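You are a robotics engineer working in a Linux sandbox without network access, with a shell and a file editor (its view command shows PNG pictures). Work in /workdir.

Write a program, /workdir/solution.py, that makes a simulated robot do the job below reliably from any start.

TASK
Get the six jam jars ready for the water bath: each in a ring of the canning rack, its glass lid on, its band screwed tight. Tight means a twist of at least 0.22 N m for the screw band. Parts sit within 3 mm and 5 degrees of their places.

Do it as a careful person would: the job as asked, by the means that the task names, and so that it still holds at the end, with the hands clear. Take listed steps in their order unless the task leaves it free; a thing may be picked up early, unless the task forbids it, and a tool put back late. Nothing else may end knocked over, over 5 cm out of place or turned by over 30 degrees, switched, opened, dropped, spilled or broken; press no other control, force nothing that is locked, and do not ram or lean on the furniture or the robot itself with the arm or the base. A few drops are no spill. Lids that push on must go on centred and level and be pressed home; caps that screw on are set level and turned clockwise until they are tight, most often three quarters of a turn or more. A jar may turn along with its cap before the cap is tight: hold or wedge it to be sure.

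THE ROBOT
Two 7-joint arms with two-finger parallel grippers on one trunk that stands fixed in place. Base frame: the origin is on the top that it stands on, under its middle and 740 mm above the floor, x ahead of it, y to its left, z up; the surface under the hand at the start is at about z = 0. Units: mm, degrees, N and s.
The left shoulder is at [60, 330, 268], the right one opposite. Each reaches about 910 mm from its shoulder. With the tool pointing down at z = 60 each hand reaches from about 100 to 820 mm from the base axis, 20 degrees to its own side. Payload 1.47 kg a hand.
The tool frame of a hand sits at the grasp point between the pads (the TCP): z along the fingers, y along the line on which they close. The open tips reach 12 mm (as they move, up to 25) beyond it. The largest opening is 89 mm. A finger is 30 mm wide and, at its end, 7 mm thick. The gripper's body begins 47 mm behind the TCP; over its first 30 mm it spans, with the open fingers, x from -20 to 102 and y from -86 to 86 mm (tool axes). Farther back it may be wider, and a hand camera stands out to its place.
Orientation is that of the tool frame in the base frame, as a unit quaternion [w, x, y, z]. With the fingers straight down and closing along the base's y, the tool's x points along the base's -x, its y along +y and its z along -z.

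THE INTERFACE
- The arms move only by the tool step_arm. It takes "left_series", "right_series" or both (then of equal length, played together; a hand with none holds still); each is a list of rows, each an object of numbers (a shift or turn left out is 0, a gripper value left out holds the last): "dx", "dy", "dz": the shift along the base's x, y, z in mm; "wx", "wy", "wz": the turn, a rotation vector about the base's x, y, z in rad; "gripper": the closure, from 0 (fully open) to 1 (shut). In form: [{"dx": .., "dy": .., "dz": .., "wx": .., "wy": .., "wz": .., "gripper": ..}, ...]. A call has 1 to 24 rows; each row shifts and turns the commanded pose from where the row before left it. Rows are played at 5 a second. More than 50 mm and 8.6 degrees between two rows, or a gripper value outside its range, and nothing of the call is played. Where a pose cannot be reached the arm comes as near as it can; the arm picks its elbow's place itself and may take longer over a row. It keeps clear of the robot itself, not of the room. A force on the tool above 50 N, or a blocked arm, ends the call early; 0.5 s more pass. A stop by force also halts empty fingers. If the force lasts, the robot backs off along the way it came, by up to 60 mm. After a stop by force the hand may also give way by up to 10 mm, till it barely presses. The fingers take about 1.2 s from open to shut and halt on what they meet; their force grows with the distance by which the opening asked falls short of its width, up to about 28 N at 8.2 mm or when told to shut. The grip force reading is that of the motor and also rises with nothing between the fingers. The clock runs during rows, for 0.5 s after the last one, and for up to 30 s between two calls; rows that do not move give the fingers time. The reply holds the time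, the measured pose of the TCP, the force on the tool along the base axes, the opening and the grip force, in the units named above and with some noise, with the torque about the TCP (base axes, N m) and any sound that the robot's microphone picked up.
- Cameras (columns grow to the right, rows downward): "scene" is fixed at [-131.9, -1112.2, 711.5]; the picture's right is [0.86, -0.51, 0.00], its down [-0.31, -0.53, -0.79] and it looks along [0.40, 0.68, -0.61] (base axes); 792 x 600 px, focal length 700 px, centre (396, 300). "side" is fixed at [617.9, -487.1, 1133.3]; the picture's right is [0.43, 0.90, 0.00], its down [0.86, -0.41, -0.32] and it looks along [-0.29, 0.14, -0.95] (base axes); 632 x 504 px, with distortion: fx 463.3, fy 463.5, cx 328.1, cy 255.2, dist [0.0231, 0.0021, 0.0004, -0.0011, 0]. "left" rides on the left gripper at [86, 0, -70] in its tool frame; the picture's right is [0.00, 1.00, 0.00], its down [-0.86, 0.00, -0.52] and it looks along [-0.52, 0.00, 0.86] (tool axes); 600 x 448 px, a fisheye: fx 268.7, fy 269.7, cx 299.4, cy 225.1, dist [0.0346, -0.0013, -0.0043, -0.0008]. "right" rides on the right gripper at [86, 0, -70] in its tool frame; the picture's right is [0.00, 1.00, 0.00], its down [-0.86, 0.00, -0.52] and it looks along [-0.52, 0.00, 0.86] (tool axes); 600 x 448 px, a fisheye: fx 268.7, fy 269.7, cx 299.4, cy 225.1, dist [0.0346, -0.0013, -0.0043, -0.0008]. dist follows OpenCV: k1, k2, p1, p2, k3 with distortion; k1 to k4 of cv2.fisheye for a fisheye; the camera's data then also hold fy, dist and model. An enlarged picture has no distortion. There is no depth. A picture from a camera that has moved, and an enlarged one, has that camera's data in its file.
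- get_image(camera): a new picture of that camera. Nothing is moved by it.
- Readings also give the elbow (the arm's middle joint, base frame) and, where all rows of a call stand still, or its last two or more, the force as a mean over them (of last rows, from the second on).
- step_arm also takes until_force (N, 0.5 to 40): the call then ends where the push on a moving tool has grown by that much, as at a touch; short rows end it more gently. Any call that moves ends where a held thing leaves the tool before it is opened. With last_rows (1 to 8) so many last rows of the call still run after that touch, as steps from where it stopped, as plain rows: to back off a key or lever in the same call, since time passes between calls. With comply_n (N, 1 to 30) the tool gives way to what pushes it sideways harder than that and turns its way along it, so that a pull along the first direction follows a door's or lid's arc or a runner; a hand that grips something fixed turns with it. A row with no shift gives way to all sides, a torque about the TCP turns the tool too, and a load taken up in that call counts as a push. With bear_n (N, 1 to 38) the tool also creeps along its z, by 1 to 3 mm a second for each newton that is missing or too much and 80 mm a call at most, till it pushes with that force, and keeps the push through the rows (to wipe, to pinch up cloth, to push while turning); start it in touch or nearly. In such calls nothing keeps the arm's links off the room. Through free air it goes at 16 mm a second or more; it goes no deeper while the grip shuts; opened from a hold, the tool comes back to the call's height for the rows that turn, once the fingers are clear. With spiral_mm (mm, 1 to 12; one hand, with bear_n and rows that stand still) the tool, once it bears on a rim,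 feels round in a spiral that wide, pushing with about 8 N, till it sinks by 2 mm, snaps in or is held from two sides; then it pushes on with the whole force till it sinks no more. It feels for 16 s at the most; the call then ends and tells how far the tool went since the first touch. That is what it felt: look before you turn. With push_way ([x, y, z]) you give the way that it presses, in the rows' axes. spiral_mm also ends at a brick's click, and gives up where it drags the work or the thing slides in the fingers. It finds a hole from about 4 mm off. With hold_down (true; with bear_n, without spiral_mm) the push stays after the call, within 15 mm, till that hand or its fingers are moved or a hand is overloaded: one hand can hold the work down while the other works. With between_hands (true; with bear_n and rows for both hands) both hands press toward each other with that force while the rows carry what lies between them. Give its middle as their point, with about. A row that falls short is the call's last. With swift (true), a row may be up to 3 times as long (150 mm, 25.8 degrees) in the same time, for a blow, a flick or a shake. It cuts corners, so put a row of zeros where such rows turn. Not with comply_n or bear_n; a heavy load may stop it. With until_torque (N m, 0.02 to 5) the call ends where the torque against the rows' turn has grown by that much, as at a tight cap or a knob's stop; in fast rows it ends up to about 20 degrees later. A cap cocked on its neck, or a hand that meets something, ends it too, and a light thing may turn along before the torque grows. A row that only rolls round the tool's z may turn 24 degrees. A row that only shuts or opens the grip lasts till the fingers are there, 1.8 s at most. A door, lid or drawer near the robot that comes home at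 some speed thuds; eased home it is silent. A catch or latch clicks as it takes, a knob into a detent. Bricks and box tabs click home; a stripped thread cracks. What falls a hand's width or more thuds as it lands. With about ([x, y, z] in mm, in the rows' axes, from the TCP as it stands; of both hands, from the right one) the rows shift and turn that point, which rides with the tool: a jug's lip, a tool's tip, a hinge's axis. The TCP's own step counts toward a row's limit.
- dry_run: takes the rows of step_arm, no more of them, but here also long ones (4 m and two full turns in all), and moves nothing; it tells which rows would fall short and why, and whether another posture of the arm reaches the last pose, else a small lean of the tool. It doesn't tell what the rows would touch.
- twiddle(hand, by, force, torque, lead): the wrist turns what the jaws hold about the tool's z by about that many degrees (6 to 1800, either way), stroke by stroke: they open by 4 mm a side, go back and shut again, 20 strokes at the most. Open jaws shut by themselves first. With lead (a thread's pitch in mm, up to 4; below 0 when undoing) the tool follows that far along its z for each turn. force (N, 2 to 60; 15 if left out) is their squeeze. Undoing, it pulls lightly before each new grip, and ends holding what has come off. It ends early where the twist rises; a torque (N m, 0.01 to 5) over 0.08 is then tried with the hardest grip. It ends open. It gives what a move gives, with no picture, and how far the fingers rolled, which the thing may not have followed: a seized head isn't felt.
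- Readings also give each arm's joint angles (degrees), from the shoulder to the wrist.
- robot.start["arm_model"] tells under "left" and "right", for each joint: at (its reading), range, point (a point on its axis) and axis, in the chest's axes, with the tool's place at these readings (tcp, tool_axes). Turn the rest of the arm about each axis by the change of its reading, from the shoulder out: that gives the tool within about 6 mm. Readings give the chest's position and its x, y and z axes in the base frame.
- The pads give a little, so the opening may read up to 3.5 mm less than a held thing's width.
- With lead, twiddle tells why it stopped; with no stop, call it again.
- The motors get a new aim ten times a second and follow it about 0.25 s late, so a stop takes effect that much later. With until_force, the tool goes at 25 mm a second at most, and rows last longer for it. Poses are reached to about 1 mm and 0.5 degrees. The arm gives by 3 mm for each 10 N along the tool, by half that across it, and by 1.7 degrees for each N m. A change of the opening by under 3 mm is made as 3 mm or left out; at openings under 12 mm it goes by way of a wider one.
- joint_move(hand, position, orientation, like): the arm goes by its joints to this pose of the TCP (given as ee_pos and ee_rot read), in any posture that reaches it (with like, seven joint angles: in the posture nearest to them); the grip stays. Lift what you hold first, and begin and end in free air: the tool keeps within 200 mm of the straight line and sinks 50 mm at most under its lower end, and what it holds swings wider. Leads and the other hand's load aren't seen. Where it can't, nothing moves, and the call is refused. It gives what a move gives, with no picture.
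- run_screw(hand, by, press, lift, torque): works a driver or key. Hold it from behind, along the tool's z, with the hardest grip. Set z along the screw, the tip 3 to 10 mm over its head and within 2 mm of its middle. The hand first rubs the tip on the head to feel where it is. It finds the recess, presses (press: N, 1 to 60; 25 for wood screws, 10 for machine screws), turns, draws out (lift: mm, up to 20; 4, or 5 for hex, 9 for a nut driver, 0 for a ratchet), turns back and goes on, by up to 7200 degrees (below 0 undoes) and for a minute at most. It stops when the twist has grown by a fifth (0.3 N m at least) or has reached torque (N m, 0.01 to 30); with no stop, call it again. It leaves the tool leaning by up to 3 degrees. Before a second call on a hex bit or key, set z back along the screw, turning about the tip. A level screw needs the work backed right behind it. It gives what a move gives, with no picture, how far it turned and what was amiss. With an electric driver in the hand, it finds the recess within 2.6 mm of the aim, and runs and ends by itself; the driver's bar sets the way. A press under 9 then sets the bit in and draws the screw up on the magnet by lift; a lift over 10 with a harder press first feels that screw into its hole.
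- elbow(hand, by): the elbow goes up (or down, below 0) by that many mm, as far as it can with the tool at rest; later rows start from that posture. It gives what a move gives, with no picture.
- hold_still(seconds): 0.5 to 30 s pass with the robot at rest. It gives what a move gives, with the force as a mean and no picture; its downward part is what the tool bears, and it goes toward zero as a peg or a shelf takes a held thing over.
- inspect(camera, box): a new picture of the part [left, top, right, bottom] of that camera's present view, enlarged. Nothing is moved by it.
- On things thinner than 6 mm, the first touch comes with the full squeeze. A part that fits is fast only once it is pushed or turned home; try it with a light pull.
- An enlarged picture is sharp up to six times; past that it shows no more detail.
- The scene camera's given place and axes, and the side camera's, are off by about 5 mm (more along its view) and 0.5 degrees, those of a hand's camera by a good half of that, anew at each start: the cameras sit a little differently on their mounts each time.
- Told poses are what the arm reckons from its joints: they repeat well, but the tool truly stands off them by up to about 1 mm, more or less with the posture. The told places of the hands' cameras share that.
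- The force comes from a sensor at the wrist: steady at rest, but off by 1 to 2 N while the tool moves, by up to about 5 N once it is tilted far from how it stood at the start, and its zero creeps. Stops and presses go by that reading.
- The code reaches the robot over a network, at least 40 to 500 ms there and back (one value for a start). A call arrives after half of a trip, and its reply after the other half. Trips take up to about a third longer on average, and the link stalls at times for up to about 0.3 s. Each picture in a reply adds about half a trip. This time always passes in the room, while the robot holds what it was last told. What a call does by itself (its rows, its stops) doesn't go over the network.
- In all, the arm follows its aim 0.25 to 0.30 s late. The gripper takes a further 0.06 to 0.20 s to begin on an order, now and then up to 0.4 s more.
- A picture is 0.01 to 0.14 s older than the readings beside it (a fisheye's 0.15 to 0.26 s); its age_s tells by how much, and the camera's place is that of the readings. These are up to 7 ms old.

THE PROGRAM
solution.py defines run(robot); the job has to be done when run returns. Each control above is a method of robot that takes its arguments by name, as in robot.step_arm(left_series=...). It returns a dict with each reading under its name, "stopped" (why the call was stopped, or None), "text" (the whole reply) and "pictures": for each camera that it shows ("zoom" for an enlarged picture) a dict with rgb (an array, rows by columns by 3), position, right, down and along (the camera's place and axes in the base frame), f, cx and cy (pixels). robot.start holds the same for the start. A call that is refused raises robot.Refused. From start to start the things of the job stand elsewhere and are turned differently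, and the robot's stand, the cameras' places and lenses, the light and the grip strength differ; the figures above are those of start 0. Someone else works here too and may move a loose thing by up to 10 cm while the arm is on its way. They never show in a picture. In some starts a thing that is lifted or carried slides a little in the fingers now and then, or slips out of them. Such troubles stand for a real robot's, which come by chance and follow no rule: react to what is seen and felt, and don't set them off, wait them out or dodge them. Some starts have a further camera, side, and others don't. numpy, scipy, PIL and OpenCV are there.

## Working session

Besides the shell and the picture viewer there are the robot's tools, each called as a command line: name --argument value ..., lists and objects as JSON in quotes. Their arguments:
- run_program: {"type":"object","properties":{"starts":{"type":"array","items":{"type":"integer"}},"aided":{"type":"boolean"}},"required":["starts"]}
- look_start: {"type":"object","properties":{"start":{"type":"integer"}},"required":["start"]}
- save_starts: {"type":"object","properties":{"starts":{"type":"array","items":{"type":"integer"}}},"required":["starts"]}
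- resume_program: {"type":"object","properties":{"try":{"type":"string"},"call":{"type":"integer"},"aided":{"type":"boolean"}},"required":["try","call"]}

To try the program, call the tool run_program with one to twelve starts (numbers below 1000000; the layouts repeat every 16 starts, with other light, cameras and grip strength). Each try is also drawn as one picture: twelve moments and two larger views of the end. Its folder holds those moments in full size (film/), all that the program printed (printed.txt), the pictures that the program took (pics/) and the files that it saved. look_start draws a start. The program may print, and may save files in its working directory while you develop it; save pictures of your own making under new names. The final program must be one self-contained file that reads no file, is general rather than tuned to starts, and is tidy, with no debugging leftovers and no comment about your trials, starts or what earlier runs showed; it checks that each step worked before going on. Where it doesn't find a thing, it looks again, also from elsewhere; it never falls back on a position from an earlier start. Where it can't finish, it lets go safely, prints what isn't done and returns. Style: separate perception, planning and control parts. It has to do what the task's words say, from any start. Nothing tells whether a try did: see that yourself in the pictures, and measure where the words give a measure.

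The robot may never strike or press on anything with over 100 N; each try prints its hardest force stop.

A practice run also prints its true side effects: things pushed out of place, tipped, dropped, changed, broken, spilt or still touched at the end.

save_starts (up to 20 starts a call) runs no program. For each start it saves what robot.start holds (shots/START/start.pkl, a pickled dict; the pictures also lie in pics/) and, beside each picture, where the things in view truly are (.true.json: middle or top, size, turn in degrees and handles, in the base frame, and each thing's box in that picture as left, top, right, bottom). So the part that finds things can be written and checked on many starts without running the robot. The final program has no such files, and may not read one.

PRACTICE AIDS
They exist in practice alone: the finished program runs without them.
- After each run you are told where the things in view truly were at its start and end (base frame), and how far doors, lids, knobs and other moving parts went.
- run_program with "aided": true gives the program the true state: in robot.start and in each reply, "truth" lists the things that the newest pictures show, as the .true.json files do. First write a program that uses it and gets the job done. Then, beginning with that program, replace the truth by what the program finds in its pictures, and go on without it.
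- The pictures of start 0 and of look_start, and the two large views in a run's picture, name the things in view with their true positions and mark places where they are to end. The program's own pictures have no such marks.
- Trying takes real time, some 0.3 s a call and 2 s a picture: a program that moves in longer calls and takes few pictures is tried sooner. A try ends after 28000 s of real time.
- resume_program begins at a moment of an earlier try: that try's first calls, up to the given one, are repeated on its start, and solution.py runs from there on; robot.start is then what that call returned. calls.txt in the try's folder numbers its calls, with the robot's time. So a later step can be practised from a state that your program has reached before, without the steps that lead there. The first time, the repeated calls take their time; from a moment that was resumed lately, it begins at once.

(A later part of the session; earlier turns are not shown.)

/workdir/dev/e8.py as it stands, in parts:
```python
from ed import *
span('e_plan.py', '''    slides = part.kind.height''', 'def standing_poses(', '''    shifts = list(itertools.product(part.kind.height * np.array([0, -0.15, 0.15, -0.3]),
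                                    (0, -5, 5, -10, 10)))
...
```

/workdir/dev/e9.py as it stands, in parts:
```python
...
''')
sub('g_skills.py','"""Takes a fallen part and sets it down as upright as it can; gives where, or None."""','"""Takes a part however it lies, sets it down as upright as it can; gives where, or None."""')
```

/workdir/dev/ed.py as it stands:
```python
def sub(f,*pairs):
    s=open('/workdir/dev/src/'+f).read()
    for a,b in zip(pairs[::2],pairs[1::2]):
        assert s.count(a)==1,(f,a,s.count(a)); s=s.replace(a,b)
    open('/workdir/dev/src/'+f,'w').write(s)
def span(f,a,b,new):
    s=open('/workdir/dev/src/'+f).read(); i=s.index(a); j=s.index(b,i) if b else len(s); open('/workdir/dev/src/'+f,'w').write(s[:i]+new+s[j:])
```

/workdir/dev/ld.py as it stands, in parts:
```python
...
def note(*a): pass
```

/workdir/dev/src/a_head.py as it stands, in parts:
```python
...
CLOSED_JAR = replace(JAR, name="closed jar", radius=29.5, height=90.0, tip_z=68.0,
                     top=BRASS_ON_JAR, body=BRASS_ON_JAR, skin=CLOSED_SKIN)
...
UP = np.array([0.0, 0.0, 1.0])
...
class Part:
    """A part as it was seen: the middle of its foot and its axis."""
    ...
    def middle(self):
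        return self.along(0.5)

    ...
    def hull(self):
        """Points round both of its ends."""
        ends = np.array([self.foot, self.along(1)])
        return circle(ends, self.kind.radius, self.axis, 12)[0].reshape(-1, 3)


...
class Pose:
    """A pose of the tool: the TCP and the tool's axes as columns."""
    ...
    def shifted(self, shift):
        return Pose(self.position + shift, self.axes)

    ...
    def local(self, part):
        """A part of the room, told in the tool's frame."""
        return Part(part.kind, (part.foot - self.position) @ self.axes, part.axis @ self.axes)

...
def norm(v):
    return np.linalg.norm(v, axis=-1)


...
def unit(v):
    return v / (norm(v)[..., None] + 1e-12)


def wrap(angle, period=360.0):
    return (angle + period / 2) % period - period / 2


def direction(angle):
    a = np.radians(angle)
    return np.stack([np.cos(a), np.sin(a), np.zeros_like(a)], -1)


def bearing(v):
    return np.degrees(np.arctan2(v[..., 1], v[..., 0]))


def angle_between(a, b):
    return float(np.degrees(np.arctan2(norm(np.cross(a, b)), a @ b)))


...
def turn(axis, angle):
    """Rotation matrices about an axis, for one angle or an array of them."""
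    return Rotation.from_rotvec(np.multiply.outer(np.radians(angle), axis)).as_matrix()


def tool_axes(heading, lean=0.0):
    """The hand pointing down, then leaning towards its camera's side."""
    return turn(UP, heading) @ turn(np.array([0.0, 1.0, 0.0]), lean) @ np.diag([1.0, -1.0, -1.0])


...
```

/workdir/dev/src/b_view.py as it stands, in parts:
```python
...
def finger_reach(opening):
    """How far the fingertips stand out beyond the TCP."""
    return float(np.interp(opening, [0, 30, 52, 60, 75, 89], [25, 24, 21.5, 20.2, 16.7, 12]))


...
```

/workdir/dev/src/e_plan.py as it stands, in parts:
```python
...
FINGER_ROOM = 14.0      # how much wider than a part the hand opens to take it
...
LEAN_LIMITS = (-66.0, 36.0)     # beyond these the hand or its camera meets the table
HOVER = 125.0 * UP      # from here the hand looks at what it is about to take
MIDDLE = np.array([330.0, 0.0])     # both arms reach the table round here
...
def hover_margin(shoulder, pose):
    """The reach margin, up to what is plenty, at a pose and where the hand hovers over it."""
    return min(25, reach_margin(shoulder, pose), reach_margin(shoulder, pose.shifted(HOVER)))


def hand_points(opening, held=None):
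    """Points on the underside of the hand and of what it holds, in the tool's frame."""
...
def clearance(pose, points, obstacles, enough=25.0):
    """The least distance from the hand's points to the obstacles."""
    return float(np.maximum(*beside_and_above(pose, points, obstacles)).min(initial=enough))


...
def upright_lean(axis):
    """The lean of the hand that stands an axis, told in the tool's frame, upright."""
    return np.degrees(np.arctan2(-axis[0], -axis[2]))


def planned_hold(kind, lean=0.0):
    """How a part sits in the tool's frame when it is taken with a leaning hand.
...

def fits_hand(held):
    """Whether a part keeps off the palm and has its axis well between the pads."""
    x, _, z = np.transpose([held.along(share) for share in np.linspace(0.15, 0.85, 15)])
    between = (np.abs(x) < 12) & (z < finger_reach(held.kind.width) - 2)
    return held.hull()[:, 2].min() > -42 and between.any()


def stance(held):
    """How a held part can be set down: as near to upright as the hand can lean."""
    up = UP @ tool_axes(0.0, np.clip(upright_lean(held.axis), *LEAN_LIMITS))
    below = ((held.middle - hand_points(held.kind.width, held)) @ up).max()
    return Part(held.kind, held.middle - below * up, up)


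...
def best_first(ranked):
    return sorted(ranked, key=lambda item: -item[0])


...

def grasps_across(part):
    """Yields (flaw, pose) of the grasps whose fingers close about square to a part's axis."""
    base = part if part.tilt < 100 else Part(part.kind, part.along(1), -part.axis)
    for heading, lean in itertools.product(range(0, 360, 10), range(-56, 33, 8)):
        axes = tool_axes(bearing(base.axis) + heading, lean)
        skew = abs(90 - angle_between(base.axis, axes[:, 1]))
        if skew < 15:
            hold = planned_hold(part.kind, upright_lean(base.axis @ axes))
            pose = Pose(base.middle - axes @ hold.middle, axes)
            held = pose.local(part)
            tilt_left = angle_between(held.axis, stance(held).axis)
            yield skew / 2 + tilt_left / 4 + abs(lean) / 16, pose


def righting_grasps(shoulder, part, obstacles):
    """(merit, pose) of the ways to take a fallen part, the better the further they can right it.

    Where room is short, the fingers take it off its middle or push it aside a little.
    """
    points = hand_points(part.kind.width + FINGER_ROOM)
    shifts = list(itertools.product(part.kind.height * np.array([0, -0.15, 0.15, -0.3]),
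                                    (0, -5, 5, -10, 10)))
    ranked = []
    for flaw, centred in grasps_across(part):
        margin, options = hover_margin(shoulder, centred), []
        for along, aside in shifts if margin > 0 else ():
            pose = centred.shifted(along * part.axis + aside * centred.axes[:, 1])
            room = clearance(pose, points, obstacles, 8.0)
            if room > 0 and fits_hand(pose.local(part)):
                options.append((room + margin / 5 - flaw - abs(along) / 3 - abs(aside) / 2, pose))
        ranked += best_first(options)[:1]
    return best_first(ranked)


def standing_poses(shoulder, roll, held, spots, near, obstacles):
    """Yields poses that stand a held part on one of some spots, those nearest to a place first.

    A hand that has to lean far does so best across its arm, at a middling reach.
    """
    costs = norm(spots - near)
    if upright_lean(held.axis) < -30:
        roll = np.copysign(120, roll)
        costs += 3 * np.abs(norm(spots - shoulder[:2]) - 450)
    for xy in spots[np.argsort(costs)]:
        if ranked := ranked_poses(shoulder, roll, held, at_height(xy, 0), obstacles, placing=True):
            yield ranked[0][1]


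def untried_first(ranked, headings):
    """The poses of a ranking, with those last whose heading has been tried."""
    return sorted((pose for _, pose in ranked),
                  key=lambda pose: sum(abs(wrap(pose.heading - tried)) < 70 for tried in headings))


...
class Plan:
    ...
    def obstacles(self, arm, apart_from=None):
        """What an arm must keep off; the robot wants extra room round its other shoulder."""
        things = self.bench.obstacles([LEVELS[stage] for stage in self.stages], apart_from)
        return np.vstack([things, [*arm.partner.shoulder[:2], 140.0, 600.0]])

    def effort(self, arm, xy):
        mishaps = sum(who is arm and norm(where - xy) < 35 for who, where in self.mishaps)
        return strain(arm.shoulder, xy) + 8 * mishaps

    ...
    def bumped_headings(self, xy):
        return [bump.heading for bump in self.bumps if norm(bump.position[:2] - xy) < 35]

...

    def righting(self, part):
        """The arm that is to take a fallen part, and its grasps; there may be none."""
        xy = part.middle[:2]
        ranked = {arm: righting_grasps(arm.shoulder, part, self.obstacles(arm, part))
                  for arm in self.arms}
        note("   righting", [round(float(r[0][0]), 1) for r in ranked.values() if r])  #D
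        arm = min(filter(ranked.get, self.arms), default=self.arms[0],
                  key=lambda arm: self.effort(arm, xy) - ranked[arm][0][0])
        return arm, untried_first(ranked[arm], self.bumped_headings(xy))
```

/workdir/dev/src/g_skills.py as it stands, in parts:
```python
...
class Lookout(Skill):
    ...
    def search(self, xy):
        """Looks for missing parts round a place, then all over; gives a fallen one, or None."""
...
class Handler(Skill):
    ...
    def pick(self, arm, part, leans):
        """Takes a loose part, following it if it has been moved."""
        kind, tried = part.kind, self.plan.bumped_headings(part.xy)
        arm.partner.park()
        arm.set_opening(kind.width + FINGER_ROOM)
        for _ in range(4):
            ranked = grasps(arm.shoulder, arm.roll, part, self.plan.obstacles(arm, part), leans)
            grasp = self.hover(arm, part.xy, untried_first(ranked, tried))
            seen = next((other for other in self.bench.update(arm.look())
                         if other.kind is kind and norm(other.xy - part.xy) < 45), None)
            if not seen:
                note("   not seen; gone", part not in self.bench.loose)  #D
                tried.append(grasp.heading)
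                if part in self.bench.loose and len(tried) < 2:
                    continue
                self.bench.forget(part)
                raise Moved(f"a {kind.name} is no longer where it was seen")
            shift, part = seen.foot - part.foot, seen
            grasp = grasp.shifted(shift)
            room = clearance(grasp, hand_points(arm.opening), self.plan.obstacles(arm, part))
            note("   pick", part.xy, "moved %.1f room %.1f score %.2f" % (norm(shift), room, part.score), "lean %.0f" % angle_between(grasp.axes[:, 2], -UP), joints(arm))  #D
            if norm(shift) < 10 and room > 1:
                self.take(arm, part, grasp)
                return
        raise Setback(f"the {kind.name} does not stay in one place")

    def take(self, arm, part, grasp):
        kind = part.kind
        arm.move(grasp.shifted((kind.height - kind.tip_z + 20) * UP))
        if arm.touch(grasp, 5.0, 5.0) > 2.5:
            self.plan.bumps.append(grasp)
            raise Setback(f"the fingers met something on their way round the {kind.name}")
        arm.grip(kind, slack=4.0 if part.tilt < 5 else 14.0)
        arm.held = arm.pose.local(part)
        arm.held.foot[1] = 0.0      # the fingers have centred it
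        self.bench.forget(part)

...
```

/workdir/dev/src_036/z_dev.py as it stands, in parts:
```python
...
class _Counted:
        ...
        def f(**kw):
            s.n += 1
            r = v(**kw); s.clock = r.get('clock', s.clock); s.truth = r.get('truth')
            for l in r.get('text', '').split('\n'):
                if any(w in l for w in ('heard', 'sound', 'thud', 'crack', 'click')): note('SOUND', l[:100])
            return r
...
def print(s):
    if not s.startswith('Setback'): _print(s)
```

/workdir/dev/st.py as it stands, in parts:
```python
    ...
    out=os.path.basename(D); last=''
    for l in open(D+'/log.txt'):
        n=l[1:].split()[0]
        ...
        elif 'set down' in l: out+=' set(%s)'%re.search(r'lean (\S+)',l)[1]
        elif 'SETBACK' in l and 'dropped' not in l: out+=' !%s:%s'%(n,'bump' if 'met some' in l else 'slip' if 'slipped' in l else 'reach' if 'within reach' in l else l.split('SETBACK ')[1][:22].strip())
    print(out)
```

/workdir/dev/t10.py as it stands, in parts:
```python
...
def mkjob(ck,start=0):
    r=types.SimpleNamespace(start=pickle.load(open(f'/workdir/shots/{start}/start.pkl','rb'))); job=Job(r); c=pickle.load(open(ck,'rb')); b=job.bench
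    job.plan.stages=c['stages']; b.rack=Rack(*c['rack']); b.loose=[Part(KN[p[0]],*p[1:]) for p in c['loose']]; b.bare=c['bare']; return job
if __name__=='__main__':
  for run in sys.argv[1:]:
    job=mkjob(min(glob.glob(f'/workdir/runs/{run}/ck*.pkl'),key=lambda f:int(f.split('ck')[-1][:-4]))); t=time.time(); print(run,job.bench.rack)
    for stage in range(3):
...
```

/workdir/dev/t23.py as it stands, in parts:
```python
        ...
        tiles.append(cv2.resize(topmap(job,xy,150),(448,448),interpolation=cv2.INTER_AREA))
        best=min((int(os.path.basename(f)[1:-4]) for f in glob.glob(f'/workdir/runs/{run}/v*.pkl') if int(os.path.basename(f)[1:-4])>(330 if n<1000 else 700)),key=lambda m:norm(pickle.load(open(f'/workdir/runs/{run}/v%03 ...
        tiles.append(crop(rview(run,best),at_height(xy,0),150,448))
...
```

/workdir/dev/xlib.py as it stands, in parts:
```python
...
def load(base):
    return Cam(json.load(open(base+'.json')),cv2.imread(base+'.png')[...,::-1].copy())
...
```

```bash
cd /workdir/dev; cat > t29.py <<'E'
from t10 import *
def ck(run,n): return max((f for f in glob.glob(f'/workdir/runs/{run}/ck*.pkl') if int(f.split('ck')[-1][:-4])<=n),key=lambda f:int(f.split('ck')[-1][:-4]))
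def cases(prefix):
    for D in sorted(glob.glob('/workdir/runs/'+prefix+'*')):
        run=os.path.basename(D); L=open(D+'/log.txt').read().split('\n'); fresh=False
        for i,l in enumerate(L):
            if 'DROP' in l: fresh=True
            if fresh and "FALLEN ['" in l and 'None' not in l:
                fresh=False; n=int(l[1:].split()[0]); mid=np.array(eval(re.search(r"', (\[[-\d., ]*\])",l)[1]))
                if mid[2]<60: continue
                T=pickle.load(open(D+'/v%03d.pkl'%n,'rb'))['truth']; r=min((t for t in T if t['name'][0]=='r'),key=lambda t:norm(t['centre']-mid)); g=min((t for t in T if t['name'][0]=='g' and t['tilt']>5),key=lambda t:norm(t['centre']-mid))
                a=unit(np.subtract(g['centre'],r['centre'])); part=Part(CLOSED_JAR,r['centre']-40*a,a); job=mkjob(ck(run,n)); job.bench.fallen=[part]
                res=next(('bump' if 'met some' in m else 'took' if 'took' in m else 'none') for m in L[i:] if 'met some' in m or 'took' in m or 'within reach' in m)
                yield run,n,job,part,res
if __name__=='__main__':
  for run,n,job,part,res in cases(sys.argv[1]):
    arm,poses=job.plan.righting(part)
    if not poses: print(res,run[-2:],n,'t%d'%part.tilt,'NONE'); continue
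    p=poses[0]; h=p.local(part); print(res,run[-2:],n,'t%d'%part.tilt,'n',len(poses),'lean %.0f'%upright_lean(p.axes[2]),'mid',h.middle.round(),'skew %.0f'%np.degrees(np.arcsin(h.axis[1])),'room %.1f'%clearance(p,hand_points(73),job.plan.obstacles(arm,part)),'needs %.0f'%upright_lean(h.axis))
E
python3 t29.py '037_start7[4-7]' > o1.txt & python3 t29.py '037_start7[89]' > o2.txt;  python3 t29.py '037_start5' >> o2.txt; wait; cat o1.txt o2.txt | sort | sed 's/  */ /g'
```

```text
bump 56 1515 t71 n 47 lean 32 mid [-22. -10. 38.] skew 0 room 5.4 needs -39
bump 56 870 t32 n 89 lean -16 mid [-15. -10. 23.] skew -0 room 2.2 needs -49
bump 74 1080 t31 n 56 lean -48 mid [-10. 0. 42.] skew -5 room 4.4 needs -16
bump 74 594 t30 n 50 lean -48 mid [-11. 0. 42.] skew -10 room 6.0 needs -19
bump 76 830 t59 n 20 lean 24 mid [-20. 10. 39.] skew 9 room 6.3 needs -35
bump 77 1272 t46 n 47 lean -0 mid [-18. 10. 27.] skew 0 room 4.1 needs -46
bump 77 1703 t30 n 143 lean -40 mid [-7. 0. 43.] skew 10 room 7.7 needs -11
bump 79 1011 t53 n 14 lean -16 mid [ 9. -10. 6.] skew 0 room 5.5 needs -70
bump 79 1559 t32 n 54 lean -32 mid [ -4. -10. 10.] skew -0 room 2.9 needs -65
bump 79 647 t40 n 41 lean -8 mid [19. 10. 40.] skew 7 room 6.4 needs 33
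none 56 653 t58 NONE
took 53 1038 t35 n 80 lean -32 mid [-4. -0. 11.] skew -6 room 2.5 needs -67
took 53 1217 t20 n 148 lean 16 mid [-3. 0. 43.] skew -0 room 8.9 needs -5
took 53 1393 t20 n 160 lean -32 mid [-7. 0. 43.] skew 0 room 8.7 needs -11
took 53 1596 t30 n 90 lean -32 mid [-4. 0. 10.] skew 0 room 2.9 needs -62
took 53 551 t72 n 57 lean 24 mid [-15. -0. 23.] skew -0 room 11.4 needs -49
took 53 761 t74 n 37 lean -24 mid [23. -0. 17.] skew -0 room 6.6 needs -98
took 56 1726 t52 n 33 lean -0 mid [-22. 0. 26.] skew -0 room 8.1 needs -52
took 74 1282 t41 n 101 lean -0 mid [-22. 0. 36.] skew -0 room 14.5 needs -41
took 74 1452 t46 n 65 lean -8 mid [22. -0. 38.] skew -0 room 6.4 needs 38
took 74 1620 t77 n 33 lean -8 mid [-4. -5. 12.] skew -0 room 0.7 needs -85
took 75 1160 t25 n 65 lean -48 mid [-14. 0. 41.] skew 8 room 5.6 needs -24
took 75 1349 t24 n 153 lean -48 mid [-14. -0. 41.] skew -4 room 7.3 needs -24
took 75 1469 t27 n 124 lean -56 mid [-17. 0. 40.] skew -5 room 8.7 needs -29
took 75 808 t21 n 172 lean -0 mid [-13. -0. 42.] skew 0 room 20.7 needs -22
took 75 982 t46 n 104 lean -0 mid [-18. -0. 27.] skew -0 room 11.3 needs -46
took 76 1124 t23 n 122 lean -16 mid [-23. 0. 38.] skew 0 room 10.9 needs -40
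took 76 1290 t74 n 63 lean 8 mid [-4. 0. 11.] skew 0 room 15.0 needs -66
took 76 1455 t52 n 23 lean -0 mid [-22. 0. 26.] skew -0 room 7.7 needs -52
took 76 1622 t25 n 154 lean 32 mid [ 4. -0. 43.] skew 0 room 8.9 needs 7
took 76 652 t20 n 104 lean -0 mid [12. -0. 42.] skew -0 room 16.7 needs 20
took 77 1105 t24 n 139 lean 16 mid [-5. -0. 43.] skew -0 room 7.7 needs -9
took 77 632 t70 n 61 lean 8 mid [-4. 0. 10.] skew 0 room 15.0 needs -63
took 77 801 t69 n 9 lean -16 mid [23. -0. 10.] skew 0 room 3.8 needs -86
took 78 1091 t26 n 149 lean -0 mid [-15. 0. 41.] skew -0 room 6.4 needs -26
took 78 1319 t30 n 69 lean -32 mid [-2. -0. 43.] skew -10 room 8.6 needs -3
took 78 1485 t22 n 202 lean -0 mid [-13. -0. 42.] skew 0 room 11.4 needs -23
took 78 922 t21 n 80 lean 16 mid [-4. 0. 43.] skew -0 room 8.9 needs -6
took 79 1261 t22 n 145 lean -0 mid [13. -0. 42.] skew -0 room 16.0 needs 23
took 79 1893 t55 n 16 lean -16 mid [22. -4. 2.] skew -8 room 1.2 needs -71
```

```bash
cd /workdir/dev; cat > e10.py <<'E'
from ed import *
span('e_plan.py', 'def grasps_across(', 'def standing_poses(', '''def grasps_across(part):
    """Yields (flaw, pose) of the grasps whose fingers close about square to a part's axis."""
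    base = part if part.tilt < 100 else Part(part.kind, part.along(1), -part.axis)
    for heading, lean in itertools.product(range(0, 360, 10), range(-56, 33, 8)):
        heading += bearing(base.axis)
        cant = np.degrees(np.arctan2(base.axis @ direction(heading - 90), base.axis[2]))
        cant = np.clip(wrap(cant, 180), -MAX_CANT, MAX_CANT)
        for cant in {0, round(cant / 2), round(cant)}:
            axes = turn(direction(heading), cant) @ tool_axes(heading, lean)
            skew = abs(90 - angle_between(base.axis, axes[:, 1]))
            if skew < 12:
                hold = planned_hold(part.kind, upright_lean(base.axis @ axes))
                pose = Pose(base.middle - axes @ hold.middle, axes)
                held = pose.local(part)
                tilt_left = angle_between(held.axis, stance(held).axis)
                yield skew / 2 + tilt_left / 4 + abs(lean) / 16 + abs(cant) / 8, pose


def righting_grasps(part, obstacles):
    """(merit, pose) of the ways to take a fallen part, the better the further they can right it.

    Where room is short, the fingers pass nearer to one end or one side of it.
    """
    points = hand_points(part.kind.width + FINGER_ROOM)
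    ranked = []
    for flaw, planned in grasps_across(part):
        options, closing = [], planned.axes[:, 1]
        swept = np.vstack([points + back * way_out(planned) @ planned.axes for back in (0, 20)])
        for along in part.kind.height * np.array([0, -0.15, 0.15, -0.3]):
            slid = planned.shifted(along * part.axis)
            for aside, spare in finger_gaps(slid.local(part)):
                pose = slid.shifted(aside * closing)
                if (room := clearance(pose, swept, obstacles, 8.0)) > 0:
                    options.append((room + spare - flaw - abs(along) / 3, pose))
        ranked += best_first(options)[:1]
    return best_first(ranked)


''')
span('e_plan.py', 'def fits_hand(', 'def stance(', '''def way_out(grasp):
    """The steepest way up on which the fingers slide off a part."""
    closing = grasp.axes[:, 1]
    return unit(UP - closing * closing[2])


def finger_gaps(held):
    """(shift, gap) of sideways shifts of the open hand at which its fingers pass a part.

    There are none if the part would meet the palm or not come well between the pads.
    """
    x, y, z = np.transpose([held.along(share) for share in np.linspace(0, 1, 21)])
    depth = finger_reach(held.kind.width) - z
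    if held.hull()[:, 2].min() < -42 or not ((np.abs(x) < 12) & (depth > 2))[3:-3].any():
        return []
    passed = y[(np.abs(x) < 25) & (depth > -12)]
    gap = (FINGER_ROOM - np.ptp(passed)) / 2
    shifts = (0, 2.5 - gap, gap - 2.5) if gap > 2.5 else ()
    return [(passed.mean() + shift, gap - abs(shift)) for shift in shifts]


''')
sub('e_plan.py', '''HOVER = 125.0''', '''MAX_CANT = 32.0         # of the closing line, from level
HOVER = 125.0''')
span('e_plan.py', '    def righting(self', None, '''    def righting(self, part):
        """The arm that is to take a fallen part, and its grasps; there may be none."""
        xy, ranked = part.middle[:2], {}
        for arm in sorted(self.arms, key=lambda arm: self.effort(arm, xy)):
            options = [(merit, hover_margin(arm.shoulder, pose), pose)
                       for merit, pose in righting_grasps(part, self.obstacles(arm, part))]
            if ranked := [(merit + margin / 5, pose) for merit, margin, pose in options if margin > 0]:
                break
        note("   righting", [round(float(r[0]), 1) for r in best_first(ranked)[:1]])  #D
        return arm, untried_first(best_first(ranked), self.bumped_headings(xy))


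''')
sub('g_skills.py', '(kind.height - kind.tip_z + 20) * UP))', '(kind.height - kind.tip_z + 20) * way_out(grasp)))')
E
python3 e10.py; sed -i "s/'mid',h.middle.round(),/'cant %.0f'%np.degrees(np.arcsin(p.axes[2,1])),'mid',h.middle.round(),/" t29.py
time (python3 t29.py '037_start7[4-6]' > o1.txt & python3 t29.py '037_start7[7-9]' > o2.txt;  python3 t29.py '037_start5' >> o2.txt; wait); cat o1.txt o2.txt | sort | sed 's/  */ /g' | awk '$1!="took" || $(NF-2)<3'
```

```text
bump 56 1515 t71 n 69 lean 32 cant 0 mid [-22. -5. 38.] skew 0 room 0.7 needs -39
bump 56 870 t32 n 238 lean 0 cant -26 mid [-12. -0. 42.] skew 0 room 11.4 needs -20
bump 74 1080 t31 n 220 lean -0 cant -22 mid [-14. 0. 41.] skew -0 room 13.4 needs -24
bump 74 594 t30 n 270 lean 0 cant -21 mid [-13. 0. 42.] skew -0 room 9.4 needs -23
bump 76 830 t59 n 30 lean 8 cant 30 mid [-28. -0. 37.] skew 0 room 0.1 needs -46
bump 77 1272 t46 n 179 lean 0 cant 27 mid [-22. 0. 38.] skew -0 room 5.0 needs -39
bump 77 1703 t30 n 316 lean 8 cant -16 mid [20. -0. 39.] skew 0 room 9.2 needs 34
bump 79 1011 t53 n 24 lean -16 cant -7 mid [9. 1. 6.] skew 4 room 4.1 needs -69
bump 79 1559 t32 n 223 lean -0 cant 23 mid [15. -0. 41.] skew 0 room 6.1 needs 25
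bump 79 647 t40 n 253 lean -0 cant 32 mid [15. 1. 41.] skew -1 room 8.8 needs 25
none 56 653 t58 NONE
took 74 1620 t77 n 52 lean -8 cant 0 mid [-4. -4. 12.] skew -0 room 0.3 needs -85
took 77 801 t69 n 3 lean -8 cant 0 mid [23. -4. 6.] skew 0 room 2.2 needs -78
took 79 1893 t55 n 9 lean -48 cant 0 mid [10. 0. 17.] skew -0 room 1.2 needs -103
real	1m42.319s
user	2m51.973s
sys	0m0.471s
```

```bash
cd /workdir; ls dev dev/src; wc -l dev/src/*; cat dev/build.py
```

```text
dev:
__pycache__
addfs.py
build.py
calls.py
cand.pkl
e1.py
e10.py
e2.py
e3.py
e4.py
e5.py
e6.py
e7.py
e8.py
e9.py
ed.py
final_036.py
fl.sh
fs.py
g1.py
g2.py
hold0.py
hold1.py
kin0.py
lay.py
ld.py
m.png
m1.png
m_scene0.png
m_scene1.png
m_side0.png
m_side1.png
mont.py
mos.py
mounts.pkl
o1.py
o1.txt
o2.txt
odd.py
rackfit0.py
rep.py
rep2.py
s1.pk
s2.pk
s3.pk
src
src_025
src_026
src_031
src_035
src_036
src_036pre
st.py
t1.py
t10.py
t11.py
t12.py
t13.py
t14.py
t2.py
t20.py
t21.py
t22.py
t23.py
t24.py
t25.py
t26.py
t27.py
t28.py
t29.py
t3.py
t4.py
t5.py
t6.py
t7.py
t8.py
t9.py
x1.py
x2.py
x3.py
x4.py
x5.py
x6.py
x7.py
xlib.py

dev/src:
a_head.py
b_view.py
c_parts.py
d_bench.py
e_plan.py
f_arm.py
g_skills.py
h_job.py
z_dev.py
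  267 dev/src/a_head.py
  293 dev/src/b_view.py
  210 dev/src/c_parts.py
  106 dev/src/d_bench.py
  400 dev/src/e_plan.py
  209 dev/src/f_arm.py
  476 dev/src/g_skills.py
  120 dev/src/h_job.py
   54 dev/src/z_dev.py
 2135 total
"""build.py [final] [runs/x/ckN.pkl] [experiment.py]"""
import glob,sys,base64,zlib
final='final' in sys.argv
s=''.join(open(f).read() for f in sorted(glob.glob('/workdir/dev/src/[a-%s]*.py'%('y' if final else 'z'))))
if final: s=''.join(l for l in s.splitlines(True) if not l.rstrip().endswith('#D'))
for a in sys.argv[1:]:
    if a.endswith('.pkl'): s+='\n_CK = %r\n'%base64.b64encode(zlib.compress(open(a,'rb').read()))
    if a.endswith('.py'): s+='\n'+open(a).read()
import dis,builtins,types
m=types.ModuleType('sol'); sys.modules['sol']=m; code=compile(s,'solution.py','exec'); exec(code,m.__dict__); used=set(); attrs=set()
def walk(c):
    for i in dis.get_instructions(c):
        if i.opname in('LOAD_GLOBAL','LOAD_NAME'): used.add(i.argval)
        if i.opname=='LOAD_ATTR': attrs.add(i.argval)
        if i.opname=='LOAD_GLOBAL' and i.argval not in m.__dict__ and not hasattr(builtins,i.argval) and i.argval not in('_R','_CK'): print('UNDEFINED',i.argval,c.co_name)
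    for k in c.co_consts:
        if isinstance(k,types.CodeType): walk(k)
walk(code)
if final: print('unused',[k for k in m.__dict__ if k not in used and not k.startswith('__')],[k for c in m.__dict__.values() if isinstance(c,type) and c.__module__=='sol' for k in c.__dict__ if k not in attrs and not k.startswith('__')])
open('/workdir/solution.py','w').write(s); print(s.count('\n'),'lines')
```

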